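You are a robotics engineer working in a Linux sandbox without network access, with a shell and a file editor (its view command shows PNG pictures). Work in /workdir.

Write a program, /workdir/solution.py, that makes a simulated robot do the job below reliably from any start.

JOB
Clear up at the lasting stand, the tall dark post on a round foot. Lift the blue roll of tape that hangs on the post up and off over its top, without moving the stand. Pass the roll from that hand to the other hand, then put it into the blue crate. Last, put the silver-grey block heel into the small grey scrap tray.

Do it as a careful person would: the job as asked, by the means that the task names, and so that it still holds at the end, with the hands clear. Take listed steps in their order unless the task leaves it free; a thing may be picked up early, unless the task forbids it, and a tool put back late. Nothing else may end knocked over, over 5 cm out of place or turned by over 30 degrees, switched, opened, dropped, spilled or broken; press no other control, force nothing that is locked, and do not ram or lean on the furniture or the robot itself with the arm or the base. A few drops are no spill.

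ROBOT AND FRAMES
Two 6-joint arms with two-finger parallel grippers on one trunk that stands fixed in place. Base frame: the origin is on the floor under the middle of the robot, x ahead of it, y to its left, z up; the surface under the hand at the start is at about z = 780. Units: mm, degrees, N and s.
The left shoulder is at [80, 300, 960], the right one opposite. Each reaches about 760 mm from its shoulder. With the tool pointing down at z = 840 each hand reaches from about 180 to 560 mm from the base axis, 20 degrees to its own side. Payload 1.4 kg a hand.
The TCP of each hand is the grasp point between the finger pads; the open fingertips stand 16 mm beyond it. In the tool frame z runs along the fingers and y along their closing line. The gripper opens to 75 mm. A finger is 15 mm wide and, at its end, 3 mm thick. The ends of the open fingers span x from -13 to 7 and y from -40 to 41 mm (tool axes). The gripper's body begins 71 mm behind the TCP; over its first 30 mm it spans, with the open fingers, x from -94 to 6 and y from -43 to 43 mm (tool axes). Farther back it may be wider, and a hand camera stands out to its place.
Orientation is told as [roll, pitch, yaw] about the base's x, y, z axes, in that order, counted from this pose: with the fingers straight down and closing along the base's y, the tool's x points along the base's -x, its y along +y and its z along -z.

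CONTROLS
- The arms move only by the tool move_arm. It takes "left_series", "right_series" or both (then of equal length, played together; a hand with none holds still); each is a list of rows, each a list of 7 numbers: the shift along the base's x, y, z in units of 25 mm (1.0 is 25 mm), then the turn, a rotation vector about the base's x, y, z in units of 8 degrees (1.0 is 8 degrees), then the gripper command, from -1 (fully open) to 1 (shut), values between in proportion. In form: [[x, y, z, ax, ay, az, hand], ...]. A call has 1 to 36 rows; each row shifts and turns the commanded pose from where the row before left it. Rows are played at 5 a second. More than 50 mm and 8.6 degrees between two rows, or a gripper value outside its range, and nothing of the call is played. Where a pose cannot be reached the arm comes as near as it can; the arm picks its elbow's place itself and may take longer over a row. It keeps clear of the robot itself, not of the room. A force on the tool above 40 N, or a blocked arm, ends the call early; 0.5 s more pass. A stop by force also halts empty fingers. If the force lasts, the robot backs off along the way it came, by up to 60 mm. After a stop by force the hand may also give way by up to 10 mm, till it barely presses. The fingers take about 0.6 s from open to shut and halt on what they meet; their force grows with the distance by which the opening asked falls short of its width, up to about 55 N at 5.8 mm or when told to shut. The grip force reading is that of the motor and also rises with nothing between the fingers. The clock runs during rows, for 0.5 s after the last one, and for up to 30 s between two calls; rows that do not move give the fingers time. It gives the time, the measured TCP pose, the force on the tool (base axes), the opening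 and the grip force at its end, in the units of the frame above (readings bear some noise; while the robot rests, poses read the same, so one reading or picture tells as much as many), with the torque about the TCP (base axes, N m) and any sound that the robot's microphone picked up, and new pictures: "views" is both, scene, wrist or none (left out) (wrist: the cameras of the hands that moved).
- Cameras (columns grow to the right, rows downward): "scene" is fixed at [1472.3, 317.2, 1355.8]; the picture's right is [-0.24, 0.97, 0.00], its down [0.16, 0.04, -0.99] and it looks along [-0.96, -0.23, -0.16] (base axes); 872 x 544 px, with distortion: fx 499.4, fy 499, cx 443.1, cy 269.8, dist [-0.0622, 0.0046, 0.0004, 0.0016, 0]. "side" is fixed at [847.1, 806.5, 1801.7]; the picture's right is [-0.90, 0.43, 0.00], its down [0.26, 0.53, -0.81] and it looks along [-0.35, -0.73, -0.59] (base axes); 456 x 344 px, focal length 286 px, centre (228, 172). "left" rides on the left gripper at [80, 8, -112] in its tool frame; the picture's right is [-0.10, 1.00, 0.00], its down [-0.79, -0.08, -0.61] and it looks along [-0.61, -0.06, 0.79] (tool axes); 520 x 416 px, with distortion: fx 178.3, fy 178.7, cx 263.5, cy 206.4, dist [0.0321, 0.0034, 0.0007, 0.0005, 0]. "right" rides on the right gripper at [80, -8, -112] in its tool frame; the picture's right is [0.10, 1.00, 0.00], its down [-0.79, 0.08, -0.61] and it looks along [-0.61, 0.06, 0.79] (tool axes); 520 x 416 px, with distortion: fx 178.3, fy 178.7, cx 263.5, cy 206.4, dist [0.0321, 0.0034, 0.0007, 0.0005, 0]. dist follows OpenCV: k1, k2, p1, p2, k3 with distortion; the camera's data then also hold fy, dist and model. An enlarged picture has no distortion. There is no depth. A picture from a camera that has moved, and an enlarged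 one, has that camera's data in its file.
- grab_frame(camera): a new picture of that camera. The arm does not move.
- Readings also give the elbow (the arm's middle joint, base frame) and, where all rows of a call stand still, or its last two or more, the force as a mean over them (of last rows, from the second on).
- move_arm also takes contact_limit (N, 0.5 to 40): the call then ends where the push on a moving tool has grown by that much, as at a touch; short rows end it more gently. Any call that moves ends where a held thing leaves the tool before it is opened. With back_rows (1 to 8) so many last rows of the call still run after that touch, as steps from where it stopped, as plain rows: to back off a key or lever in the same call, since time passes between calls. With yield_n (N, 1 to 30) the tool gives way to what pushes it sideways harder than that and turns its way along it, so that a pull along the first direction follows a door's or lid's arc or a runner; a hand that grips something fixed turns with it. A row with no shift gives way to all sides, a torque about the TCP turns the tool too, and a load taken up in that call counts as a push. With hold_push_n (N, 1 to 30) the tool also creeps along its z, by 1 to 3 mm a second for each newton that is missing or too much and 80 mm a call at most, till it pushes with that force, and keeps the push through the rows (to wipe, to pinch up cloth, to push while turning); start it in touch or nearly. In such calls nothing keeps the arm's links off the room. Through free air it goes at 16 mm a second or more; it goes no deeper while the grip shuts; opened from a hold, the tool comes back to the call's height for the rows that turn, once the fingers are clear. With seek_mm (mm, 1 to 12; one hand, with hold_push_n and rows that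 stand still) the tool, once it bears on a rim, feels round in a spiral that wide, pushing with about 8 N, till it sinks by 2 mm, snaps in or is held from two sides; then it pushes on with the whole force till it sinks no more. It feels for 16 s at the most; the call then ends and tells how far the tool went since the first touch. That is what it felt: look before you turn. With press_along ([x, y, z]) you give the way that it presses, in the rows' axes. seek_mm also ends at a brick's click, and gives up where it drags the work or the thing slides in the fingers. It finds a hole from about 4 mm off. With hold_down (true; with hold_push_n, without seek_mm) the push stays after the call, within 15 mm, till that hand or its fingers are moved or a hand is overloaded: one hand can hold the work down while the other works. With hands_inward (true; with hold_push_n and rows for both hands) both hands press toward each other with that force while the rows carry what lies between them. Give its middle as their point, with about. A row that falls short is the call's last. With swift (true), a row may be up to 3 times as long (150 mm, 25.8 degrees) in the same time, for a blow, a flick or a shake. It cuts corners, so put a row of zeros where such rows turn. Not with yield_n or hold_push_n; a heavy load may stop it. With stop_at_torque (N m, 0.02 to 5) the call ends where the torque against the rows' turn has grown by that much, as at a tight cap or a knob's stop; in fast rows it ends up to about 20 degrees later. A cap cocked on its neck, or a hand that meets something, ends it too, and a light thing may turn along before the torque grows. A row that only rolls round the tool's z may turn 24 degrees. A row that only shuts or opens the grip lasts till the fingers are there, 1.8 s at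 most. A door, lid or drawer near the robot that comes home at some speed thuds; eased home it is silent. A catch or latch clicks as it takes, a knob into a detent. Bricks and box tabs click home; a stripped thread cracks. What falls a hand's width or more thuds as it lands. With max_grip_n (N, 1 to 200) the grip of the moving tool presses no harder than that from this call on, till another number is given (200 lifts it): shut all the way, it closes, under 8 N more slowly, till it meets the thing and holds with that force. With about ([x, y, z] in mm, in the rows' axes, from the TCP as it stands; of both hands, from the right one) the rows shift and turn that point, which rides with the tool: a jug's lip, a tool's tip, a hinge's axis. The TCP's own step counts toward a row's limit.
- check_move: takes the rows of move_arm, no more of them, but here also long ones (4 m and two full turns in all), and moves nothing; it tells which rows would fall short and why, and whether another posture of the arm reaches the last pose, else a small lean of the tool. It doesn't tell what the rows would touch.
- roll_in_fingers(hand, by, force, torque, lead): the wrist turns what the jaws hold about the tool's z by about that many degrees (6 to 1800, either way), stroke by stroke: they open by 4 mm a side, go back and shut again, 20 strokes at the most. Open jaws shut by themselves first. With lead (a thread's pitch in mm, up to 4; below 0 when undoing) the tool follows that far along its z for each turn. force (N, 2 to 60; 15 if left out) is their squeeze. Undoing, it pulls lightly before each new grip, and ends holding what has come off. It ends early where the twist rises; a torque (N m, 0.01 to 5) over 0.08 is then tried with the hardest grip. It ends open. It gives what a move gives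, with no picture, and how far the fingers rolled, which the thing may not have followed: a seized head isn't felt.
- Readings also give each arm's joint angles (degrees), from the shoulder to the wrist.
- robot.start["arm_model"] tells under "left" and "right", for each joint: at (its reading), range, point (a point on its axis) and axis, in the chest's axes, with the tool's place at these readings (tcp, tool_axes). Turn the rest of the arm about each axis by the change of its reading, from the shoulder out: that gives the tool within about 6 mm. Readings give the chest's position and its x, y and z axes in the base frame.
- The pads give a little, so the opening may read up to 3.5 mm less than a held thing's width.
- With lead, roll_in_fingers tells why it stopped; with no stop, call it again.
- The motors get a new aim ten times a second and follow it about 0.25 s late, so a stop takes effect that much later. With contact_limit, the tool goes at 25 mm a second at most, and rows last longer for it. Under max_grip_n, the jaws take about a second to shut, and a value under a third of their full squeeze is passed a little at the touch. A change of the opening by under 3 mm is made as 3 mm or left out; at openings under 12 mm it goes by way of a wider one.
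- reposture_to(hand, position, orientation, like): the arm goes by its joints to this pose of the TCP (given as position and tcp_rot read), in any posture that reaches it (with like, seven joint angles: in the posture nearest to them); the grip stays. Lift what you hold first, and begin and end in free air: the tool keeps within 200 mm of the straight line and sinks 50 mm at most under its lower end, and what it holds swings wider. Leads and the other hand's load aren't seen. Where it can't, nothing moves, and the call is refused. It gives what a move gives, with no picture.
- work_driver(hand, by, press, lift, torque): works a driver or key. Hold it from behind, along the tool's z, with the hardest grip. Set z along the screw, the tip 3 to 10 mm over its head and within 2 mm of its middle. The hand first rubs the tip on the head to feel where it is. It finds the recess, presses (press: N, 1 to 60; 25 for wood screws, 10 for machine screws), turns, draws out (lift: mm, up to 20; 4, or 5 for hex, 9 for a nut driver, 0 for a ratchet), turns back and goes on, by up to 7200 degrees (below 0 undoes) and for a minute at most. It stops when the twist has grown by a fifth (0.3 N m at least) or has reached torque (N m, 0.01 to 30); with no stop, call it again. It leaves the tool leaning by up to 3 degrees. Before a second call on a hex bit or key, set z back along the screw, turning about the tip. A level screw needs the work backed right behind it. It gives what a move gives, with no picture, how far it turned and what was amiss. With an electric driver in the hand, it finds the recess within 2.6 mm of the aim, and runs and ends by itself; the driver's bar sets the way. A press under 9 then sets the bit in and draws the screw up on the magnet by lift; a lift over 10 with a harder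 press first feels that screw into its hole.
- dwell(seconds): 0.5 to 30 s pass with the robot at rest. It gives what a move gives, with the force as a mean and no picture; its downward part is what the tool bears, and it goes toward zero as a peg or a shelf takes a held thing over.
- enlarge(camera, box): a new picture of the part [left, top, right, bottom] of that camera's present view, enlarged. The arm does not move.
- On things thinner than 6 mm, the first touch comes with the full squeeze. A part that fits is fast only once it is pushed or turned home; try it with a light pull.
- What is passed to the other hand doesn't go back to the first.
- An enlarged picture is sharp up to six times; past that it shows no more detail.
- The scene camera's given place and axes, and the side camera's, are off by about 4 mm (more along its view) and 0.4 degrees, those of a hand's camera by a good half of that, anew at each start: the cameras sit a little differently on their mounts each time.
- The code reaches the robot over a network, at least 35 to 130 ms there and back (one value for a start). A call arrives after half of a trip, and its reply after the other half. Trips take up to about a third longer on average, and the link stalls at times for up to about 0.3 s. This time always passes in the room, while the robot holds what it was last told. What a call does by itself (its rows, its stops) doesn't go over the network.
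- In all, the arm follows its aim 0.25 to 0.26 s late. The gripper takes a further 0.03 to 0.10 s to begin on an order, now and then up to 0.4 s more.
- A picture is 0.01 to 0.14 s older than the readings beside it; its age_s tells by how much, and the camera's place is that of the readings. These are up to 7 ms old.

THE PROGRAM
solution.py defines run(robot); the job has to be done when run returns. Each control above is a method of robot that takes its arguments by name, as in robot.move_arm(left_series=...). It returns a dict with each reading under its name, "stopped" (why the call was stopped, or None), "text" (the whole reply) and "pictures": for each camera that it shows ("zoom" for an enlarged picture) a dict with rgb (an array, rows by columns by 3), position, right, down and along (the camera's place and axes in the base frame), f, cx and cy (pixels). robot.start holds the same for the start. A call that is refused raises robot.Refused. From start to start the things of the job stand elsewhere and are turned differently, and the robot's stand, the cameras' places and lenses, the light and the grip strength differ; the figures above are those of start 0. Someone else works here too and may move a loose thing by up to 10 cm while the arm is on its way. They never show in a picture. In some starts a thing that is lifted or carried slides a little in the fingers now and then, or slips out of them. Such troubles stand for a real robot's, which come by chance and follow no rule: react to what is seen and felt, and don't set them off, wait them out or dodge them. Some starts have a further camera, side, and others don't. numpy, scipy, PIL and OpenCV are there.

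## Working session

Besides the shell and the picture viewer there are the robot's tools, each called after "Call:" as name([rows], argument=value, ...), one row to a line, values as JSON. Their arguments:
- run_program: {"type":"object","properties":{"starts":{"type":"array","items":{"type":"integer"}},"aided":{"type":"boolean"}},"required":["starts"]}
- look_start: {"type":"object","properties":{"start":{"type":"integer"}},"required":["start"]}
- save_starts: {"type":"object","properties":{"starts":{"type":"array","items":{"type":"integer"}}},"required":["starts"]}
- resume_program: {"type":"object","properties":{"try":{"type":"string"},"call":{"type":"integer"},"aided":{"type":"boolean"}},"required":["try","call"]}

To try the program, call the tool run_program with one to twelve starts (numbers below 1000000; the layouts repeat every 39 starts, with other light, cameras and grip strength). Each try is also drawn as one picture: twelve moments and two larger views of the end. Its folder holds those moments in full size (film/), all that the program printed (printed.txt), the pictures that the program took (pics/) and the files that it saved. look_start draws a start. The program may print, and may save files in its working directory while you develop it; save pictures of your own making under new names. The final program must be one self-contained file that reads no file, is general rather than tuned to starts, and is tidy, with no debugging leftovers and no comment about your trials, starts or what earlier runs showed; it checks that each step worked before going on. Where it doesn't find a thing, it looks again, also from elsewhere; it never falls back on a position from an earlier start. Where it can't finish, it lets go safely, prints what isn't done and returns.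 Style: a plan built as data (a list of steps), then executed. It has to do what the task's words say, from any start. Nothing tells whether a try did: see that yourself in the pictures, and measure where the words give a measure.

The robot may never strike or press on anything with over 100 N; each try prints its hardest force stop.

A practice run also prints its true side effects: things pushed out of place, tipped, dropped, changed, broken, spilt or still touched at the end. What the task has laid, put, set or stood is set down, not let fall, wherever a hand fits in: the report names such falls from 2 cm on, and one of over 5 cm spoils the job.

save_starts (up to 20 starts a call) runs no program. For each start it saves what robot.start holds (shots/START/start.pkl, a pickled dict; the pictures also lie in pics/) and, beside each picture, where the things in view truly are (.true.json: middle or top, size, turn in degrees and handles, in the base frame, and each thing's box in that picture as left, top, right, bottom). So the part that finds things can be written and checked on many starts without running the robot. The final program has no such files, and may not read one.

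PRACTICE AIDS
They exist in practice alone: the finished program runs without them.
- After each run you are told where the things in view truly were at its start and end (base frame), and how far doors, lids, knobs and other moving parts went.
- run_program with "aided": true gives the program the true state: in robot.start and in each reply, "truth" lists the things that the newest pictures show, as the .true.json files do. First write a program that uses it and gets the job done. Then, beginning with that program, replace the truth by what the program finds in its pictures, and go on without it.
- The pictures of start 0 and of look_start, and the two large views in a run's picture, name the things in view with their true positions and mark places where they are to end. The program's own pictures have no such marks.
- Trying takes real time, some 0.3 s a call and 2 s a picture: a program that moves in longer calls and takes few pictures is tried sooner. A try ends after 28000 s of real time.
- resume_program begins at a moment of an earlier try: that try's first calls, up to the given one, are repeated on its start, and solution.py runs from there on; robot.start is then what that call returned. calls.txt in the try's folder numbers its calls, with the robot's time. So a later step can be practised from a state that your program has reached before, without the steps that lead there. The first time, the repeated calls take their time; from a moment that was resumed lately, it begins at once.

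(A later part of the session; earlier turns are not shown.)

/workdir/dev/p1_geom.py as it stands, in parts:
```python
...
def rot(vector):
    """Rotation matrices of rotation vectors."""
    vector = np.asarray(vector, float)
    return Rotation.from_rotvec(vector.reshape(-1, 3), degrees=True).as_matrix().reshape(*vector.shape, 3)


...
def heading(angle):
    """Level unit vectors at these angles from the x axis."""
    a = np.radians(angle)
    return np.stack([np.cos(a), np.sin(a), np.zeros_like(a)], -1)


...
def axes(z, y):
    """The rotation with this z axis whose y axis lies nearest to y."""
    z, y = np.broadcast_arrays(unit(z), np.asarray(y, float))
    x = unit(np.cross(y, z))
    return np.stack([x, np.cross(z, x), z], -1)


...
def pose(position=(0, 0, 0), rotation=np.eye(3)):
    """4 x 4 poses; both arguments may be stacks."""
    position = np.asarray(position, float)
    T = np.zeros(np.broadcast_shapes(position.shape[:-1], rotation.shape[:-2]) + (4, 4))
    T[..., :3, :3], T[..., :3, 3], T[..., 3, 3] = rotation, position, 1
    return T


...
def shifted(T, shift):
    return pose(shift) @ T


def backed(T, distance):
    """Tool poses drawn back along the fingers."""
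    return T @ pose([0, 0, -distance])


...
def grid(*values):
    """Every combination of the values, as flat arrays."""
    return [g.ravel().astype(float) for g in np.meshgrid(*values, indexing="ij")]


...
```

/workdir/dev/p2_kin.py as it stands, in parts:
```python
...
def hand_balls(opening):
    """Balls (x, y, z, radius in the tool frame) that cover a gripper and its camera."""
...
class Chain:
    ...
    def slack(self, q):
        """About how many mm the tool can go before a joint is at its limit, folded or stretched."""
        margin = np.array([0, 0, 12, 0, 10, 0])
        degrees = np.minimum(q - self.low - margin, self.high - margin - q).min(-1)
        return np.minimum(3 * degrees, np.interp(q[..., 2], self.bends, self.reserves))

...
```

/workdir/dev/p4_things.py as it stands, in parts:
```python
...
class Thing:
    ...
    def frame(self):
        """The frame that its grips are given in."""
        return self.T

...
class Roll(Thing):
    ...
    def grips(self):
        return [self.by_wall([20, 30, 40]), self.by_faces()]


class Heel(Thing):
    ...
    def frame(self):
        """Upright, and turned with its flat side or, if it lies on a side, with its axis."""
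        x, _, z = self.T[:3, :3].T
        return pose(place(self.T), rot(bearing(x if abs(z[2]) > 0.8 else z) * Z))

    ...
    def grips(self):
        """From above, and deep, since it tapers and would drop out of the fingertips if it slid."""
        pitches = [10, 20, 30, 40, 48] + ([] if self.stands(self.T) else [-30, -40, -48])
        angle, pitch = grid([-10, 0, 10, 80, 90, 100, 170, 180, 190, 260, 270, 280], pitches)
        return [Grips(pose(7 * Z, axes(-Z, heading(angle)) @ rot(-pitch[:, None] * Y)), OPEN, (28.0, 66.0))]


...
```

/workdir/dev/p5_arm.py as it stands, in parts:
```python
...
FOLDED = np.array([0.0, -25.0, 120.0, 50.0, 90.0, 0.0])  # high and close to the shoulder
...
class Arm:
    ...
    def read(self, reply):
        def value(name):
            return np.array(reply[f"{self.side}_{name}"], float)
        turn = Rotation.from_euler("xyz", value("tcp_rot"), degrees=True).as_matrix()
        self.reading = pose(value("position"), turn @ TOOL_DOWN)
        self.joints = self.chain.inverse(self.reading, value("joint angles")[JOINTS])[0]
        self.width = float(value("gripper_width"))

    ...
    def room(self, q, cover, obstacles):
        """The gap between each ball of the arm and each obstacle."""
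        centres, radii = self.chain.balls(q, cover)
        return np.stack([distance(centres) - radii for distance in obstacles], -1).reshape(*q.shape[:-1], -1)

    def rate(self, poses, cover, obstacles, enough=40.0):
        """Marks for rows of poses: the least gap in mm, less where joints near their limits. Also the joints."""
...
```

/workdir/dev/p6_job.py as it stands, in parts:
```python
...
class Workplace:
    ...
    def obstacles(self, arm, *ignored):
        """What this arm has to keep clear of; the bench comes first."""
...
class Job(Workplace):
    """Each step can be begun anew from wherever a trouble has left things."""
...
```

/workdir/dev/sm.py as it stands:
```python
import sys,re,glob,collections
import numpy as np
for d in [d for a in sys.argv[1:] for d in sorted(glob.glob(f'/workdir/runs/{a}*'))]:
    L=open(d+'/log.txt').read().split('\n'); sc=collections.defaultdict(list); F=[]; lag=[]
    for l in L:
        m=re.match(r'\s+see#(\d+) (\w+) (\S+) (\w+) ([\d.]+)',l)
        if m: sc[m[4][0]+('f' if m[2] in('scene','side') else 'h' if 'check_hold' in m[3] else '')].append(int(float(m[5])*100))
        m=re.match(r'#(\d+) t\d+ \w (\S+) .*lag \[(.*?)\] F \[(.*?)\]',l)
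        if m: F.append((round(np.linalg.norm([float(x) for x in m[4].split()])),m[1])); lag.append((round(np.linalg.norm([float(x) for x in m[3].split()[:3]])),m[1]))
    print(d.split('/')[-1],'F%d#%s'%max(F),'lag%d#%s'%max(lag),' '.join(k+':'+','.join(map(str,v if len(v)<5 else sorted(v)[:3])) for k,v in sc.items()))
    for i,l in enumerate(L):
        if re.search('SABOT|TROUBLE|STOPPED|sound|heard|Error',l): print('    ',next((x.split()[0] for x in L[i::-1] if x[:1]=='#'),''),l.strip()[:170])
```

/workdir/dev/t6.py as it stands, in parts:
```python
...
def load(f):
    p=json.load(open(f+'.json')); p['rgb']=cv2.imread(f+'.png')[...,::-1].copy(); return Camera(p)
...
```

Call:
run_program(starts=[101,142,183,224,265,306,347,388])

```text
start 101: the program ran to its end; ended at 253 s after 147 calls; force stops 0; side effects: none; picture: runs/021_start101/film.png
truly, at the start (base frame, mm): masking tape middle [513.0, -341.0, 1235.0], turned -92.0 degrees; last crate middle [590.0, 250.0, 865.0], turned 0.0 degrees; block heel middle [493.0, -236.0, 816.0], turned -32.0 degrees; scrap tray middle [561.0, -28.0, 800.0], turned -106.0 degrees; lasting stand middle [511.0, -345.0, 1015.0], turned -90.0 degrees; insole board offcut middle [587.0, 5.0, 785.0], turned -57.0 degrees; insole board offcut middle [548.0, -24.0, 785.0], turned -24.0 degrees; sponge middle [550.0, -610.0, 796.0]; two-strap shoe last middle [720.0, 650.0, 832.0], turned 77.0 degrees; stand wing screw middle [536.0, -315.0, 1235.0], turned to 0.4 degrees (shut 0.0, open 180.0); air stapler middle [507.0, 694.0, 801.0], turned 99.0 degrees; stand pin middle [511.0, -345.0, 1268.0], turned to 0.5 degrees (shut 0.0, open 360.0); two-strap shoe last middle [801.0, 632.0, 832.0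], turned 60.0 degrees; cement brush middle [410.0, -710.0, 788.0], turned 86.0 degrees
truly, at the end (base frame, mm): masking tape middle [597.0, 217.0, 796.0], turned -5.0 degrees; last crate middle [590.0, 250.0, 865.0], turned 0.0 degrees; block heel middle [568.0, -24.0, 811.0], turned -6.0 degrees; scrap tray middle [561.0, -28.0, 800.0], turned -106.0 degrees; lasting stand middle [511.0, -345.0, 1015.0], turned -90.0 degrees; stand wing screw middle [536.0, -315.0, 1235.0], turned to 0.4 degrees (shut 0.0, open 180.0); stand pin middle [511.0, -345.0, 1268.0], turned to 0.5 degrees (shut 0.0, open 360.0); staple carton flap middle [449.0, 545.0, 782.0], turned to 86.0 degrees (shut 0.0, open 88.0); staple strip middle [498.0, 567.0, 784.0], turned -147.0 degrees; staple strip middle [486.0, 580.0, 784.0], turned -147.0 degrees; staple carton middle [505.0, 581.0, 791.0], turned -147.0 degrees; insole board offcut middle [565.0, -71.0, 785.0], turned -39.0 degrees; insole board offcut middle [548.0, -24.0, 785.0], turned -24.0 degrees; magazine cover middle [495.0, 623.0, 799.0], slid to 0.0 (shut 0.0, open 105.0); sponge middle [550.0, -610.0, 796.0]
truly, parts that move: stand wing screw turns from 0 (shut) to 180 (open) degrees: 0.4 at the start, 0.4 to 0.4 on the way, 0.4 at the end; stand pin turns from 0 (shut) to 360 (open) degrees: 0.5 at the start, 0.5 to 0.5 on the way, 0.5 at the end; staple carton flap turns from 0 (shut) to 88 (open) degrees: 86 at the start, 86 to 86 on the way, 86 at the end; magazine cover slides from 0 (shut) to 105 (open) mm: 0 at the start, 0 to 0 on the way, 0 at the end
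put the heel into the tray: the heel isn't where it was
Done: the roll is in the crate and the heel in the tray.

start 142: the program ran to its end; ended at 243 s after 138 calls; force stops 0; side effects: none; picture: runs/021_start142/film.png
truly, at the start (base frame, mm): masking tape middle [513.0, -341.0, 1235.0], turned -92.0 degrees; last crate middle [590.0, 250.0, 865.0], turned 0.0 degrees; block heel middle [493.0, -236.0, 816.0], turned -32.0 degrees; scrap tray middle [456.0, -36.0, 800.0], turned 75.0 degrees; lasting stand middle [511.0, -345.0, 1015.0], turned -90.0 degrees; staple carton flap middle [449.0, 545.0, 782.0], turned to 86.0 degrees (shut 0.0, open 88.0); insole board offcut middle [430.0, -70.0, 785.0], turned 123.0 degrees; staple carton middle [505.0, 581.0, 791.0], turned -147.0 degrees; insole board offcut middle [451.0, 7.0, 785.0], turned 141.0 degrees; insole board offcut middle [470.0, -40.0, 785.0], turned 156.0 degrees; magazine cover middle [495.0, 623.0, 799.0], slid to 0.0 (shut 0.0, open 105.0); air coupler middle [392.0, 671.0, 800.0], turned 99.0 degrees; stapler trigger middle [536.0, 693.0, 800.0], turned to -0.0 degrees (shut 0.0, open 24.0); sponge middle [550.0, -610.0, 796.0]; two-strap shoe last middle [720.0, 650.0, 832.0], turned 77.0 degrees; stand wing screw middle [536.0, -315.0, 1235.0], turned to 0.4 degrees (shut 0.0, open 180.0)
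truly, at the end (base frame, mm): masking tape middle [588.0, 220.0, 796.0], turned 2.0 degrees; last crate middle [590.0, 250.0, 865.0], turned 0.0 degrees; block heel middle [457.0, -31.0, 812.0], turned -11.0 degrees; scrap tray middle [456.0, -36.0, 800.0], turned 75.0 degrees; lasting stand middle [511.0, -345.0, 1015.0], turned -90.0 degrees; stand wing screw middle [536.0, -315.0, 1235.0], turned to 0.4 degrees (shut 0.0, open 180.0); stand pin middle [511.0, -345.0, 1268.0], turned to 0.5 degrees (shut 0.0, open 360.0); insole board offcut middle [430.0, -70.0, 785.0], turned 123.0 degrees; staple carton flap middle [449.0, 545.0, 782.0], turned to 86.0 degrees (shut 0.0, open 88.0); insole board offcut middle [470.0, -40.0, 785.0], turned 156.0 degrees; insole board offcut middle [452.0, 7.0, 785.0], turned 141.0 degrees; staple strip middle [498.0, 567.0, 784.0], turned -147.0 degrees; staple strip middle [486.0, 580.0, 784.0], turned -147.0 degrees; staple carton middle [505.0, 581.0, 791.0], turned -147.0 degrees; magazine cover middle [495.0, 623.0, 799.0], slid to 0.0 (shut 0.0, open 105.0); air coupler middle [392.0, 671.0, 800.0], turned 99.0 degrees
truly, parts that move: staple carton flap turns from 0 (shut) to 88 (open) degrees: 86 at the start, 86 to 86 on the way, 86 at the end; magazine cover slides from 0 (shut) to 105 (open) mm: 0 at the start, 0 to 0 on the way, 0 at the end; stapler trigger turns from 0 (shut) to 24 (open) degrees: -0 at the start, -0 to -0 on the way, -0 at the end; stand wing screw turns from 0 (shut) to 180 (open) degrees: 0.4 at the start, 0.4 to 0.4 on the way, 0.4 at the end; stand pin turns from 0 (shut) to 360 (open) degrees: 0.5 at the start, 0.5 to 0.5 on the way, 0.5 at the end
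Done: the roll is in the crate and the heel in the tray.

start 183: the program ran to its end; ended at 251 s after 138 calls; force stops 0; side effects: none; picture: runs/021_start183/film.png
truly, at the start (base frame, mm): masking tape middle [513.0, -441.0, 1235.0], turned -92.0 degrees; last crate middle [590.0, 150.0, 865.0], turned 0.0 degrees; block heel middle [493.0, -336.0, 816.0], turned -32.0 degrees; scrap tray middle [387.0, -126.0, 800.0], turned -88.0 degrees; staple carton flap middle [449.0, 445.0, 782.0], turned to 86.0 degrees (shut 0.0, open 88.0); staple strip middle [486.0, 480.0, 784.0], turned -147.0 degrees; insole board offcut middle [404.0, -166.0, 785.0], turned -22.0 degrees; staple strip middle [498.0, 467.0, 784.0], turned -147.0 degrees; staple carton middle [505.0, 481.0, 791.0], turned -147.0 degrees; magazine cover middle [495.0, 523.0, 799.0], slid to 0.0 (shut 0.0, open 105.0); air coupler middle [392.0, 571.0, 800.0], turned 99.0 degrees; lasting stand middle [511.0, -445.0, 1015.0], turned -90.0 degrees; insole board offcut middle [373.0, -127.0, 785.0], turned -7.0 degrees; insole board offcut middle [402.0, -86.0, 785.0], turned -40.0 degrees; stapler trigger middle [536.0, 593.0, 800.0], turned to -0.0 degrees (shut 0.0, open 24.0); air stapler middle [507.0, 594.0, 801.0], turned 99.0 degrees
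truly, at the end (base frame, mm): masking tape middle [591.0, 121.0, 796.0], turned -3.0 degrees; last crate middle [590.0, 150.0, 865.0], turned 0.0 degrees; block heel middle [543.0, -373.0, 816.0], turned -32.0 degrees; scrap tray middle [387.0, -126.0, 800.0], turned -88.0 degrees; insole board offcut middle [404.0, -166.0, 785.0], turned -22.0 degrees; lasting stand middle [511.0, -445.0, 1015.0], turned -90.0 degrees; insole board offcut middle [373.0, -127.0, 785.0], turned -7.0 degrees; staple carton flap middle [449.0, 445.0, 782.0], turned to 86.0 degrees (shut 0.0, open 88.0); insole board offcut middle [402.0, -86.0, 785.0], turned -40.0 degrees; stand wing screw middle [536.0, -415.0, 1235.0], turned to 0.4 degrees (shut 0.0, open 180.0); staple carton middle [505.0, 481.0, 791.0], turned -147.0 degrees; stand pin middle [511.0, -445.0, 1268.0], turned to 0.5 degrees (shut 0.0, open 360.0); air coupler middle [392.0, 571.0, 800.0], turned 99.0 degrees; magazine cover middle [495.0, 523.0, 799.0], slid to 0.0 (shut 0.0, open 105.0); stapler trigger middle [536.0, 593.0, 800.0], turned to -0.0 degrees (shut 0.0, open 24.0); air stapler middle [507.0, 594.0, 801.0], turned 99.0 degrees
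truly, parts that move: staple carton flap turns from 0 (shut) to 88 (open) degrees: 86 at the start, 86 to 86 on the way, 86 at the end; magazine cover slides from 0 (shut) to 105 (open) mm: 0 at the start, 0 to 0 on the way, 0 at the end; stapler trigger turns from 0 (shut) to 24 (open) degrees: -0 at the start, -0 to -0 on the way, -0 at the end; stand wing screw turns from 0 (shut) to 180 (open) degrees: 0.4 at the start, 0.3 to 0.4 on the way, 0.4 at the end; stand pin turns from 0 (shut) to 360 (open) degrees: 0.5 at the start, 0.5 to 0.5 on the way, 0.5 at the end; safety foot slides from 0 (shut) to 5 (open) mm: -0 at the start, -0 to -0 on the way, -0 at the end
put the heel into the tray: the heel isn't where it was
put the heel into the tray: the right hand has no room
put the heel into the tray: the right hand has no room
put the heel into the tray: the right hand has no room
put the heel into the tray: the right hand has no room
put the heel into the tray: the right hand has no room
put the heel into the tray: the right hand has no room
put the heel into the tray: the right hand has no room
Not done: put the heel into the tray; take the first hand clear

start 224: the program ran to its end; ended at 260 s after 146 calls; force stops 0; side effects: none; picture: runs/021_start224/film.png
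truly, at the start (base frame, mm): masking tape middle [513.0, -341.0, 1235.0], turned -92.0 degrees; last crate middle [590.0, 250.0, 865.0], turned 0.0 degrees; block heel middle [493.0, -236.0, 816.0], turned -32.0 degrees; scrap tray middle [494.0, 14.0, 800.0], turned 159.0 degrees; lasting stand middle [511.0, -345.0, 1015.0], turned -90.0 degrees; staple carton flap middle [449.0, 545.0, 782.0], turned to 86.0 degrees (shut 0.0, open 88.0); insole board offcut middle [499.0, 27.0, 785.0], turned -119.0 degrees; staple carton middle [505.0, 581.0, 791.0], turned -147.0 degrees; insole board offcut middle [451.0, 14.0, 785.0], turned -134.0 degrees; insole board offcut middle [525.0, -15.0, 785.0], turned -152.0 degrees; magazine cover middle [495.0, 623.0, 799.0], slid to 0.0 (shut 0.0, open 105.0); air coupler middle [392.0, 671.0, 800.0], turned 99.0 degrees; safety foot middle [612.0, 672.0, 796.0], slid to -0.0 (shut 0.0, open 5.0); sponge middle [550.0, -610.0, 796.0]; stapler trigger middle [536.0, 693.0, 800.0], turned to -0.0 degrees (shut 0.0, open 24.0); two-strap shoe last middle [720.0, 650.0, 832.0], turned 77.0 degrees
truly, at the end (base frame, mm): masking tape middle [610.0, 251.0, 796.0], turned 29.0 degrees; last crate middle [590.0, 250.0, 865.0], turned 0.0 degrees; block heel middle [499.0, 16.0, 812.0], turned 56.0 degrees; scrap tray middle [494.0, 14.0, 800.0], turned 159.0 degrees; lasting stand middle [511.0, -345.0, 1015.0], turned -90.0 degrees; stand wing screw middle [536.0, -315.0, 1235.0], turned to 0.3 degrees (shut 0.0, open 180.0); stand pin middle [511.0, -345.0, 1268.0], turned to 0.5 degrees (shut 0.0, open 360.0); staple carton flap middle [449.0, 545.0, 782.0], turned to 86.0 degrees (shut 0.0, open 88.0); insole board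 offcut middle [451.0, 14.0, 785.0], turned -134.0 degrees; staple strip middle [498.0, 567.0, 784.0], turned -147.0 degrees; insole board offcut middle [525.0, -15.0, 785.0], turned -152.0 degrees; staple strip middle [486.0, 580.0, 784.0], turned -147.0 degrees; staple carton middle [505.0, 581.0, 791.0], turned -147.0 degrees; magazine cover middle [495.0, 623.0, 799.0], slid to 0.0 (shut 0.0, open 105.0); sponge middle [550.0, -610.0, 796.0]; air coupler middle [392.0, 671.0, 800.0], turned 99.0 degrees
truly, parts that move: staple carton flap turns from 0 (shut) to 88 (open) degrees: 86 at the start, 86 to 86 on the way, 86 at the end; magazine cover slides from 0 (shut) to 105 (open) mm: 0 at the start, 0 to 0 on the way, 0 at the end; safety foot slides from 0 (shut) to 5 (open) mm: -0 at the start, -0 to -0 on the way, -0 at the end; stapler trigger turns from 0 (shut) to 24 (open) degrees: -0 at the start, -0 to -0 on the way, -0 at the end; stand wing screw turns from 0 (shut) to 180 (open) degrees: 0.4 at the start, 0.3 to 0.4 on the way, 0.3 at the end; stand pin turns from 0 (shut) to 360 (open) degrees: 0.5 at the start, 0.5 to 0.5 on the way, 0.5 at the end
put the heel into the tray: the heel isn't where it was
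Done: the roll is in the crate and the heel in the tray.

start 265: the program ran to its end; ended at 246 s after 132 calls; force stops 0; side effects: none; picture: runs/021_start265/film.png
truly, at the start (base frame, mm): masking tape middle [563.0, -341.0, 1235.0], turned -92.0 degrees; last crate middle [640.0, 250.0, 865.0], turned 0.0 degrees; block heel middle [543.0, -236.0, 816.0], turned -32.0 degrees; scrap tray middle [608.0, -105.0, 800.0], turned 7.0 degrees; lasting stand middle [561.0, -345.0, 1015.0], turned -90.0 degrees; staple carton flap middle [499.0, 545.0, 782.0], turned to 86.0 degrees (shut 0.0, open 88.0); insole board offcut middle [567.0, -94.0, 785.0], turned 56.0 degrees; insole board offcut middle [610.0, -119.0, 785.0], turned 89.0 degrees; staple strip middle [536.0, 580.0, 784.0], turned -147.0 degrees; staple carton middle [555.0, 581.0, 791.0], turned -147.0 degrees; magazine cover middle [545.0, 623.0, 799.0], slid to 0.0 (shut 0.0, open 105.0); sponge middle [600.0, -610.0, 796.0]; air coupler middle [442.0, 671.0, 800.0], turned 99.0 degrees; stand wing screw middle [586.0, -315.0, 1235.0], turned to 0.4 degrees (shut 0.0, open 180.0); stapler trigger middle [586.0, 693.0, 800.0], turned to -0.0 degrees (shut 0.0, open 24.0); stand pin middle [561.0, -345.0, 1268.0], turned to 0.5 degrees (shut 0.0, open 360.0)
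truly, at the end (base frame, mm): masking tape middle [637.0, 220.0, 796.0], turned -24.0 degrees; last crate middle [640.0, 250.0, 865.0], turned 0.0 degrees; block heel middle [593.0, -104.0, 811.0], turned 57.0 degrees; scrap tray middle [608.0, -105.0, 800.0], turned 7.0 degrees; lasting stand middle [561.0, -345.0, 1015.0], turned -90.0 degrees; stand wing screw middle [586.0, -315.0, 1235.0], turned to 0.4 degrees (shut 0.0, open 180.0); stand pin middle [561.0, -345.0, 1268.0], turned to 0.5 degrees (shut 0.0, open 360.0); staple carton flap middle [499.0, 545.0, 782.0], turned to 86.0 degrees (shut 0.0, open 88.0); insole board offcut middle [567.0, -94.0, 785.0], turned 56.0 degrees; insole board offcut middle [610.0, -119.0, 785.0], turned 89.0 degrees; staple carton middle [555.0, 581.0, 791.0], turned -147.0 degrees
truly, parts that move: staple carton flap turns from 0 (shut) to 88 (open) degrees: 86 at the start, 86 to 86 on the way, 86 at the end; magazine cover slides from 0 (shut) to 105 (open) mm: 0 at the start, 0 to 0 on the way, 0 at the end; stand wing screw turns from 0 (shut) to 180 (open) degrees: 0.4 at the start, 0.4 to 0.4 on the way, 0.4 at the end; stapler trigger turns from 0 (shut) to 24 (open) degrees: -0 at the start, -0 to -0 on the way, -0 at the end; stand pin turns from 0 (shut) to 360 (open) degrees: 0.5 at the start, 0.5 to 0.5 on the way, 0.5 at the end
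Done: the roll is in the crate and the heel in the tray.

start 306: the program ran to its end; ended at 247 s after 146 calls; force stops 0; side effects: none; picture: runs/021_start306/film.png
truly, at the start (base frame, mm): masking tape middle [563.0, -391.0, 1235.0], turned -92.0 degrees; last crate middle [640.0, 200.0, 865.0], turned 0.0 degrees; block heel middle [543.0, -286.0, 816.0], turned -32.0 degrees; scrap tray middle [604.0, -90.0, 800.0], turned -112.0 degrees; lasting stand middle [561.0, -395.0, 1015.0], turned -90.0 degrees; insole board offcut middle [604.0, -133.0, 785.0], turned -45.0 degrees; staple carton flap middle [499.0, 495.0, 782.0], turned to 86.0 degrees (shut 0.0, open 88.0); insole board offcut middle [591.0, -85.0, 785.0], turned -30.0 degrees; staple strip middle [536.0, 530.0, 784.0], turned -147.0 degrees; staple carton middle [555.0, 531.0, 791.0], turned -147.0 degrees; air coupler middle [442.0, 621.0, 800.0], turned 99.0 degrees; magazine cover middle [545.0, 573.0, 799.0], slid to 0.0 (shut 0.0, open 105.0); stand wing screw middle [586.0, -365.0, 1235.0], turned to 0.4 degrees (shut 0.0, open 180.0); sponge middle [600.0, -660.0, 796.0]; stand pin middle [561.0, -395.0, 1268.0], turned to 0.5 degrees (shut 0.0, open 360.0)
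truly, at the end (base frame, mm): masking tape middle [654.0, 174.0, 796.0], turned -5.0 degrees; last crate middle [640.0, 200.0, 865.0], turned 0.0 degrees; block heel middle [612.0, -87.0, 811.0], turned 16.0 degrees; scrap tray middle [604.0, -90.0, 800.0], turned -112.0 degrees; lasting stand middle [561.0, -395.0, 1015.0], turned -90.0 degrees; stand wing screw middle [586.0, -365.0, 1235.0], turned to 0.4 degrees (shut 0.0, open 180.0); staple carton flap middle [499.0, 495.0, 782.0], turned to 86.0 degrees (shut 0.0, open 88.0); stand pin middle [561.0, -395.0, 1268.0], turned to 0.5 degrees (shut 0.0, open 360.0); staple strip middle [548.0, 517.0, 784.0], turned -147.0 degrees; staple strip middle [536.0, 530.0, 784.0], turned -147.0 degrees; staple carton middle [555.0, 531.0, 791.0], turned -147.0 degrees; insole board offcut middle [604.0, -133.0, 785.0], turned -45.0 degrees; air coupler middle [442.0, 621.0, 800.0], turned 99.0 degrees; magazine cover middle [545.0, 573.0, 799.0], slid to 0.0 (shut 0.0, open 105.0); insole board offcut middle [591.0, -85.0, 785.0], turned -30.0 degrees
truly, parts that move: staple carton flap turns from 0 (shut) to 88 (open) degrees: 86 at the start, 86 to 86 on the way, 86 at the end; magazine cover slides from 0 (shut) to 105 (open) mm: 0 at the start, 0 to 0 on the way, 0 at the end; stand wing screw turns from 0 (shut) to 180 (open) degrees: 0.4 at the start, 0.3 to 0.4 on the way, 0.4 at the end; stand pin turns from 0 (shut) to 360 (open) degrees: 0.5 at the start, 0.5 to 0.5 on the way, 0.5 at the end
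Done: the roll is in the crate and the heel in the tray.

start 347: the program ran to its end; ended at 259 s after 143 calls; force stops 0; side effects: none; picture: runs/021_start347/film.png
truly, at the start (base frame, mm): masking tape middle [613.0, -391.0, 1235.0], turned -92.0 degrees; last crate middle [690.0, 200.0, 865.0], turned 0.0 degrees; block heel middle [593.0, -286.0, 816.0], turned -32.0 degrees; scrap tray middle [588.0, -71.0, 800.0], turned -164.0 degrees; lasting stand middle [611.0, -395.0, 1015.0], turned -90.0 degrees; insole board offcut middle [553.0, -97.0, 785.0], turned -97.0 degrees; insole board offcut middle [584.0, -58.0, 785.0], turned -82.0 degrees; staple carton flap middle [549.0, 495.0, 782.0], turned to 86.0 degrees (shut 0.0, open 88.0); insole board offcut middle [630.0, -76.0, 785.0], turned -115.0 degrees; air coupler middle [492.0, 621.0, 800.0], turned 99.0 degrees; staple carton middle [605.0, 531.0, 791.0], turned -147.0 degrees; magazine cover middle [595.0, 573.0, 799.0], slid to 0.0 (shut 0.0, open 105.0); stand wing screw middle [636.0, -365.0, 1235.0], turned to 0.4 degrees (shut 0.0, open 180.0)
truly, at the end (base frame, mm): masking tape middle [669.0, 205.0, 796.0], turned -8.0 degrees; last crate middle [690.0, 200.0, 865.0], turned 0.0 degrees; block heel middle [572.0, -75.0, 811.0], turned 64.0 degrees; scrap tray middle [588.0, -71.0, 800.0], turned -164.0 degrees; lasting stand middle [611.0, -395.0, 1015.0], turned -90.0 degrees; stand wing screw middle [636.0, -365.0, 1235.0], turned to 0.4 degrees (shut 0.0, open 180.0); insole board offcut middle [553.0, -97.0, 785.0], turned -97.0 degrees; stand pin middle [611.0, -395.0, 1268.0], turned to 0.5 degrees (shut 0.0, open 360.0); staple carton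 flap middle [549.0, 495.0, 782.0], turned to 86.0 degrees (shut 0.0, open 88.0); insole board offcut middle [584.0, -58.0, 785.0], turned -82.0 degrees; air coupler middle [492.0, 621.0, 800.0], turned 99.0 degrees; staple carton middle [605.0, 531.0, 791.0], turned -147.0 degrees
truly, parts that move: staple carton flap turns from 0 (shut) to 88 (open) degrees: 86 at the start, 86 to 86 on the way, 86 at the end; magazine cover slides from 0 (shut) to 105 (open) mm: 0 at the start, 0 to 0 on the way, 0 at the end; stand wing screw turns from 0 (shut) to 180 (open) degrees: 0.4 at the start, 0.4 to 0.4 on the way, 0.4 at the end; stand pin turns from 0 (shut) to 360 (open) degrees: 0.5 at the start, 0.5 to 0.5 on the way, 0.5 at the end; stapler trigger turns from 0 (shut) to 24 (open) degrees: -0 at the start, -0 to -0 on the way, -0 at the end
put the heel into the tray: the heel isn't where it was
Done: the roll is in the crate and the heel in the tray.

start 388: the program ran to its end; ended at 236 s after 141 calls; force stops 0; side effects: none; picture: runs/021_start388/film.png
truly, at the start (base frame, mm): masking tape middle [563.0, -391.0, 1235.0], turned -92.0 degrees; last crate middle [640.0, 200.0, 865.0], turned 0.0 degrees; block heel middle [543.0, -286.0, 816.0], turned -32.0 degrees; scrap tray middle [588.0, -132.0, 800.0], turned -165.0 degrees; lasting stand middle [561.0, -395.0, 1015.0], turned -90.0 degrees; insole board offcut middle [553.0, -158.0, 785.0], turned -99.0 degrees; insole board offcut middle [584.0, -118.0, 785.0], turned -84.0 degrees; staple carton flap middle [499.0, 495.0, 782.0], turned to 86.0 degrees (shut 0.0, open 88.0); staple carton middle [555.0, 531.0, 791.0], turned -147.0 degrees; air coupler middle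 [442.0, 621.0, 800.0], turned 99.0 degrees; magazine cover middle [545.0, 573.0, 799.0], slid to 0.0 (shut 0.0, open 105.0); stand wing screw middle [586.0, -365.0, 1235.0], turned to 0.4 degrees (shut 0.0, open 180.0); sponge middle [600.0, -660.0, 796.0]; stand pin middle [561.0, -395.0, 1268.0], turned to 0.5 degrees (shut 0.0, open 360.0)
truly, at the end (base frame, mm): masking tape middle [648.0, 169.0, 796.0], turned 14.0 degrees; last crate middle [640.0, 200.0, 865.0], turned 0.0 degrees; block heel middle [575.0, -140.0, 811.0], turned -22.0 degrees; scrap tray middle [588.0, -132.0, 800.0], turned -166.0 degrees; lasting stand middle [561.0, -395.0, 1015.0], turned -90.0 degrees; staple carton flap middle [499.0, 495.0, 782.0], turned to 86.0 degrees (shut 0.0, open 88.0); stand wing screw middle [586.0, -365.0, 1235.0], turned to 0.4 degrees (shut 0.0, open 180.0); insole board offcut middle [554.0, -158.0, 785.0], turned -96.0 degrees; stand pin middle [561.0, -395.0, 1268.0], turned to 0.5 degrees (shut 0.0, open 360.0); staple strip middle [548.0, 517.0, 784.0], turned -147.0 degrees; staple strip middle [536.0, 530.0, 784.0], turned -147.0 degrees; insole board offcut middle [584.0, -118.0, 785.0], turned -84.0 degrees; staple carton middle [555.0, 531.0, 791.0], turned -147.0 degrees; air coupler middle [442.0, 621.0, 800.0], turned 99.0 degrees; magazine cover middle [545.0, 573.0, 799.0], slid to 0.0 (shut 0.0, open 105.0); insole board offcut middle [630.0, -137.0, 785.0], turned -117.0 degrees
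truly, parts that move: staple carton flap turns from 0 (shut) to 88 (open) degrees: 86 at the start, 86 to 86 on the way, 86 at the end; magazine cover slides from 0 (shut) to 105 (open) mm: 0 at the start, 0 to 0 on the way, 0 at the end; stand wing screw turns from 0 (shut) to 180 (open) degrees: 0.4 at the start, 0.3 to 0.4 on the way, 0.4 at the end; stand pin turns from 0 (shut) to 360 (open) degrees: 0.5 at the start, 0.5 to 0.5 on the way, 0.5 at the end
Done: the roll is in the crate and the heel in the tray.
```

```bash
cd /workdir/dev; python3 sm.py 021 | cut -c1-200 | grep -v "no room"; for f in $(grep -l "heel isn't where" ../runs/*/log.txt); do echo -n "$f "; grep -B12 -m1 "heel isn't where" $f | grep HEEL | sed -n '1p;$p' | grep -o "HEEL [0-9.]* \[[^]]*\]" | tr '\n' ' '; echo; done; grep "HEEL" ../runs/021_start183/log.txt | tail -3 | cut -c1-150; grep -E "POST|offset r" ../runs/021_start183/log.txt | tail -3 | cut -c1-150
```

```text
021_start101 F6#143 lag16#139 Cf:77,78,81 Rf:77,79,86 Pf:51 C:75,66,87 R:79,80,84 Rh:78,84,85 Ph:67,63,67 Tf:56,88 T:82,72,74 Hf:89,76 H:14,79,79 Hh:81,77,82
     #103 TROUBLE the heel isn't where it was
021_start142 F7#90 lag14#41 Cf:77,78,82 Rf:83,88,87 Pf:50 C:81,69,84 R:82,83,84 Rh:76,85,85 Ph:66,63,65 Tf:69,76 T:78,71,74 Hf:90,76 H:76,79,80 Hh:79,80,82
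021_start183 F5#66 lag13#89 Cf:80,81,87 Rf:72,83,78 Pf:48 C:80,65,74 R:72,75,79 Rh:68,79,80 Ph:65,63,67 Tf:74,85 T:80 Hf:81,73 H:75,77,78
     #103 TROUBLE the heel isn't where it was
021_start224 F6#60 lag15#138 Cf:84,85,91 Rf:73,83,85 Pf:53 C:69,66,87 R:78,83,84 Rh:84,85,85 Ph:66,63,66 Tf:67,70 T:74,77,78 Hf:84,76 H:77,79,80 Hh:82,82,80
     #101 TROUBLE the heel isn't where it was
021_start265 F6#66 lag14#87 Cf:72,73,79 Rf:84,84,72 Pf:56 C:76,71,87 R:78,80,82 Rh:75,80,80 Ph:63,61,66 Tf:59,83 T:77,66,68 Hf:83,79 H:79,80,80 Hh:79,79,77
021_start306 F8#76 lag15#93 Cf:64,66,73 Rf:84,83,73 Pf:56 C:80,65,88 R:79,83,89 Rh:81,84,85 Ph:54,67,70 Tf:35,39,40 T:66,75,78 Hf:84,80 H:77,80,80 Hh:77,80,82
021_start347 F11#133 lag15#87 Cf:76,77,82 Rf:87,84,79 Pf:54 C:78,68,84 R:79,85,85 Rh:80,83,83 Ph:64,64,68 Tf:57,68 T:86,65,67 Hf:85,79 H:23,78,79 Hh:80,80,78
     #100 TROUBLE the heel isn't where it was
021_start388 F7#56 lag16#78 Cf:82,82,89 Rf:74,83,72 Pf:50 C:81,66,89 R:82,83,89 Rh:79,85,87 Ph:66,61,69 Tf:80,81 T:84,74,73 Hf:84,78 H:79,80,81 Hh:78,78,85
../runs/011_start4/log.txt HEEL 0.74 [ 495.3 -233.   849.1] HEEL 0.88 [ 436.6 -307.1  834.4] 
../runs/012_start13/log.txt HEEL 0.88 [ 485.5 -252.1  839. ] HEEL 0.72 [ 466.2 -279.9  843.2] 
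../runs/012_start28/log.txt HEEL 0.87 [ 585.7 -227.9  840.1] HEEL 0.78 [ 535.8 -300.8  842.5] 
../runs/013_start9/log.txt HEEL 0.89 [ 538.  -134.1  815.2] HEEL 0.82 [ 483.6 -171.   816.1] 
../runs/015_start30/log.txt HEEL 0.90 [ 495.4 -233.2  813.8] HEEL 0.78 [ 469.6 -289.8  819.2] 
../runs/016_start15/log.txt HEEL 0.85 [ 555.4 -133.3  813.2] HEEL 0.84 [ 591.  -158.9  813.7] 
../runs/021_start101/log.txt HEEL 0.89 [ 502.3 -253.2  818.7] HEEL 0.80 [ 461.8 -310.3  817.2] 
../runs/021_start183/log.txt HEEL 0.81 [ 490.8 -341.3  812.2] HEEL 0.86 [ 550.8 -371.1  816.6] 
../runs/021_start224/log.txt HEEL 0.84 [ 495.8 -244.7  813.5] HEEL 0.86 [ 539.2 -258.1  820.8] 
../runs/021_start347/log.txt HEEL 0.85 [ 589.2 -286.4  812.8] HEEL 0.82 [ 554.9 -359.8  819.8] 
  see#126 right sight<spot<find HEEL 0.80 [ 552.7 -371.   818.1] n [-0.01, -0.01, 1.0] d [ 0.8  2.3  0.5  0.7 -0.4  1.4]
  see#130 right sight<spot<find HEEL 0.81 [ 553.1 -373.2  818.5] n [-0.01, -0.01, 1.0] d [ 0.4 -2.1  0.4  0.7 -0.4 -0.4]
  see#134 right sight<spot<find HEEL 0.81 [ 552.4 -373.2  817.7] n [-0.0, -0.01, 1.0] d [-0.7 -0.  -0.8  0.5 -0.1 -0.4]
  see#39 right check_hold<centre_on_post<unthread POST 0.63 [ 514.1 -445.6 1276.3] n [-0.01, 0.0, 1.0] d [-1.2 -0.9 -1.4 -0.1 -0.4  0. ]
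  see#42 right check_hold<centre_on_post<unthread POST 0.67 [ 511.7 -446.8 1277.5] n [-0.04, 0.0, 1.0] d [-3.6 -1.2 -0.3 -0.2 -2.2  0. ]
  offset right [ 1.  -1.7  1.4 -2.5  2.  -2. ]
```

```bash
cd /workdir/dev; cat > g1.py <<'E'
import pickle,sys,numpy as np
src=''.join(open('/workdir/dev/'+f).read() for f in 'p1_geom.py p2_kin.py p3_vis.py p4_things.py p5_arm.py p6_job.py'.split()); exec(src)
np.set_printoptions(precision=0,suppress=True,linewidth=200)
class R: start=pickle.load(open('/workdir/shots/27/start.pkl','rb'))
def world(ax,ay,tray=None):
    j=Job(R); j.post.T=pose([ax,ay,1280],rot(50*Z)); j.crate.T=pose([ax+79,ay+595,950]); j.tray.T=pose([*(tray[:2] if tray else (ax-20,ay+320)),820],rot((tray[2] if tray else 0)*Z)); j.roll.T=pose([ax+79,ay+595,796])
    for a in j.arms.values(): a.joints=FOLDED.copy()
    return j
if __name__=='__main__':
    j=world(511,-445,(387,-126,-88)); arm=j.arms['right']; j.heel.T=pose([543,-373,816],rot(-32*Z))
    g=j.heel.grips()[0]; tools=j.heel.frame@g.poses; obs=j.obstacles(arm,j.heel)
    marks,joints=arm.rate(np.stack([backed(tools,80),tools,shifted(tools,50*Z)],1),hand_balls(75),obs)
    print(marks.reshape(12,-1))
    for k in np.argsort(-marks)[:5]:
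        r=arm.room(joints[k],hand_balls(75),obs); i=np.unravel_index(r.argmin(),r.shape); print(k,marks[k].round(1),'stage',i[0],'ball,obs',divmod(i[1],len(obs)),r.min().round(1),arm.chain.slack(joints[k]),joints[k,1])
E
OMP_NUM_THREADS=1 python3 g1.py
```

```text
[[-inf -inf -inf -inf -inf]
 [-inf -inf -inf -inf -inf]
 [-inf -inf -inf -inf -inf]
 [-16. -17. -14. -15. -10.]
 [-12. -10. -13. -12. -12.]
 [-12. -13. -12. -12. -12.]
 [ -6. -17. -30. -29. -36.]
 [-20. -23. -39. -41. -37.]
 [-28. -28. -55. -55. -45.]
 [-inf -inf -inf -inf -inf]
 [-inf -inf -inf -inf -inf]
 [-inf -inf -inf -inf -inf]]
30 -6.2 stage 0 ball,obs (np.int64(31), np.int64(4)) -6.2 [18. 35. 21.] [ -7.  56.  56.  62.  82. -55.]
19 -9.8 stage 2 ball,obs (np.int64(20), np.int64(4)) -9.8 [136. 147. 147.] [ -1.  34. 108.  -2. 119.  30.]
21 -10.4 stage 0 ball,obs (np.int64(18), np.int64(4)) -10.4 [72. 73. 59.] [-8. 46. 75. 40. 98. 23.]
27 -11.8 stage 0 ball,obs (np.int64(20), np.int64(4)) -11.8 [130. 117. 102.] [-7. 38. 92. 20. 97. 13.]
23 -12.1 stage 2 ball,obs (np.int64(18), np.int64(4)) -12.1 [158. 150. 136.] [ -5.  34. 103.   6. 107.  22.]
```

```bash
cd /workdir/dev; cat > g2.py <<'E'
exec(open('g1.py').read().split("if __name__")[0])
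import json,glob,collections
C=collections.Counter()
for s in range(39):
    for f in glob.glob(f'/workdir/shots/{s}/pics/*scene.true.json'):
        t=json.load(open(f)); t=t if isinstance(t,list) else t.get('things',t)
        for x in t:
            if x['name']=='lasting stand': C[tuple(x['centre'][:2])]+=1
print(C)
def gripsets(name):
    if name=='now': a,p=grid([k+d for k in(0,90,180,270) for d in(-10,0,10)],[10,20,30,40,48])
    if name=='more': a,p=grid([k+d for k in(0,90,180,270) for d in(-24,-12,0,12,24)],[-20,-10,0,10,20,30,40,48,56])
    if name=='all': a,p=grid(range(0,360,10),[-40,-20,-10,0,10,20,30,40,48,56,64])
    return pose(7*Z,axes(-Z,heading(a))@rot(-p[:,None]*Y))
for ax,ay in [(511,-445),(511,-345),(611,-395),(561,-245)]:
    j=world(ax,ay); arm=j.arms['right']; j.tray.T=None; obs=j.obstacles(arm,j.heel); rows=[]
    for name in sys.argv[1:]:
        G=gripsets(name); out=[]
        for dx in range(90,-121,-30):
            r=''
            for dy in range(130,-1,-26):
                if np.hypot(dx+18,dy-109)>108 or np.hypot(dx,dy)<52 or np.hypot(dx,dy)>148: r+='   .'; continue
                tools=pose([ax+dx,ay+dy,816],rot(-32*Z))@G
                m,_=arm.rate(np.stack([backed(tools,80),tools,shifted(tools,50*Z)],1),hand_balls(75),obs); r+='%4d'%max(m.max(),-99)
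            out.append(r)
        rows.append(out)
    print(ax,ay); print('\n'.join('%4d |'%dx+' |'.join(x) for dx,x in zip(range(90,-121,-30),zip(*rows))))
E
OMP_NUM_THREADS=1 python3 g2.py now more all
```

```text
Counter({(511.0, -345.0): 19, (561.0, -245.0): 4, (561.0, -395.0): 3, (561.0, -345.0): 2, (511.0, -445.0): 2, (561.0, -295.0): 2, (511.0, -395.0): 2, (611.0, -345.0): 2, (611.0, -295.0): 1, (561.0, -445.0): 1, (611.0, -395.0): 1})
511 -445
  90 |   .   .   .   .   .   . |   .   .   .   .   .   . |   .   .   .   .   .   .
  60 |  19  19   7 -10   .   . |  19  19  13  -7   .   . |  19  19  18  14   .   .
  30 |  19  19  -3 -16   .   . |  19  19  15  -3   .   . |  19  19  19  13   .   .
   0 |  19  19  10  -6   .   . |  19  19  19  10   .   . |  19  19  19  19   .   .
 -30 |  19  19  19  19   .   . |  19  19  19  19   .   . |  19  19  19  19   .   .
 -60 |  19  19  19  19  19   . |  19  19  19  19  19   . |  19  19  19  19  19   .
 -90 |   .  19  19  19   .   . |   .  19  19  19   .   . |   .  19  19  19   .   .
-120 |   .   .  19   .   .   . |   .   .  19   .   .   . |   .   .  19   .   .   .
511 -345
  90 |   .   .   .   .   .   . |   .   .   .   .   .   . |   .   .   .   .   .   .
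  60 |  19  19   7 -10   .   . |  19  19  14   8   .   . |  19  19  16  14   .   .
  30 |  19  19  -3 -16   .   . |  19  19  15   6   .   . |  19  19  19  13   .   .
   0 |  19  19  10  -6   .   . |  19  19  19  10   .   . |  19  19  19  19   .   .
 -30 |  19  19  19  19   .   . |  19  19  19  19   .   . |  19  19  19  19   .   .
 -60 |  19  19  19  19  19   . |  19  19  19  19  19   . |  19  19  19  19  19   .
 -90 |   .  19  19  19   .   . |   .  19  19  19   .   . |   .  19  19  19   .   .
-120 |   .   .  19   .   .   . |   .   .  19   .   .   . |   .   .  19   .   .   .
611 -395
  90 |   .   .   .   .   .   . |   .   .   .   .   .   . |   .   .   .   .   .   .
  60 |  19  19   7 -12   .   . |  19  19  12  -7   .   . |  19  19  13  -8   .   .
  30 |  19  19  -3 -26   .   . |  19  19  13  -4   .   . |  19  19  13   5   .   .
   0 |  19  19   7  -6   .   . |  19  19  19  10   .   . |  19  19  19  13   .   .
 -30 |  19  19  19  19   .   . |  19  19  19  19   .   . |  19  19  19  19   .   .
 -60 |  19  19  19  19  19   . |  19  19  19  19  19   . |  19  19  19  19  19   .
 -90 |   .  19  19  19   .   . |   .  19  19  19   .   . |   .  19  19  19   .   .
-120 |   .   .  19   .   .   . |   .   .  19   .   .   . |   .   .  19   .   .   .
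561 -245
  90 |   .   .   .   .   .   . |   .   .   .   .   .   . |   .   .   .   .   .   .
  60 |  19  19   7 -10   .   . |  19  19   9  -7   .   . |  19  19   8   7   .   .
  30 |  19  19  -3 -26   .   . |  19  19  13   5   .   . |  19  19  13   3   .   .
   0 |  19  19   7  -6   .   . |  19  19  19  10   .   . |  19  19  17  13   .   .
 -30 |  19  19  19  19   .   . |  19  19  19  19   .   . |  19  19  19  19   .   .
 -60 |  19  19  19  19  19   . |  19  19  19  19  19   . |  19  19  19  19  19   .
 -90 |   .  19  19  19   .   . |   .  19  19  19   .   . |   .  19  19  19   .   .
-120 |   .   .  19   .   .   . |   .   .  19   .   .   . |   .   .  19   .   .   .
```

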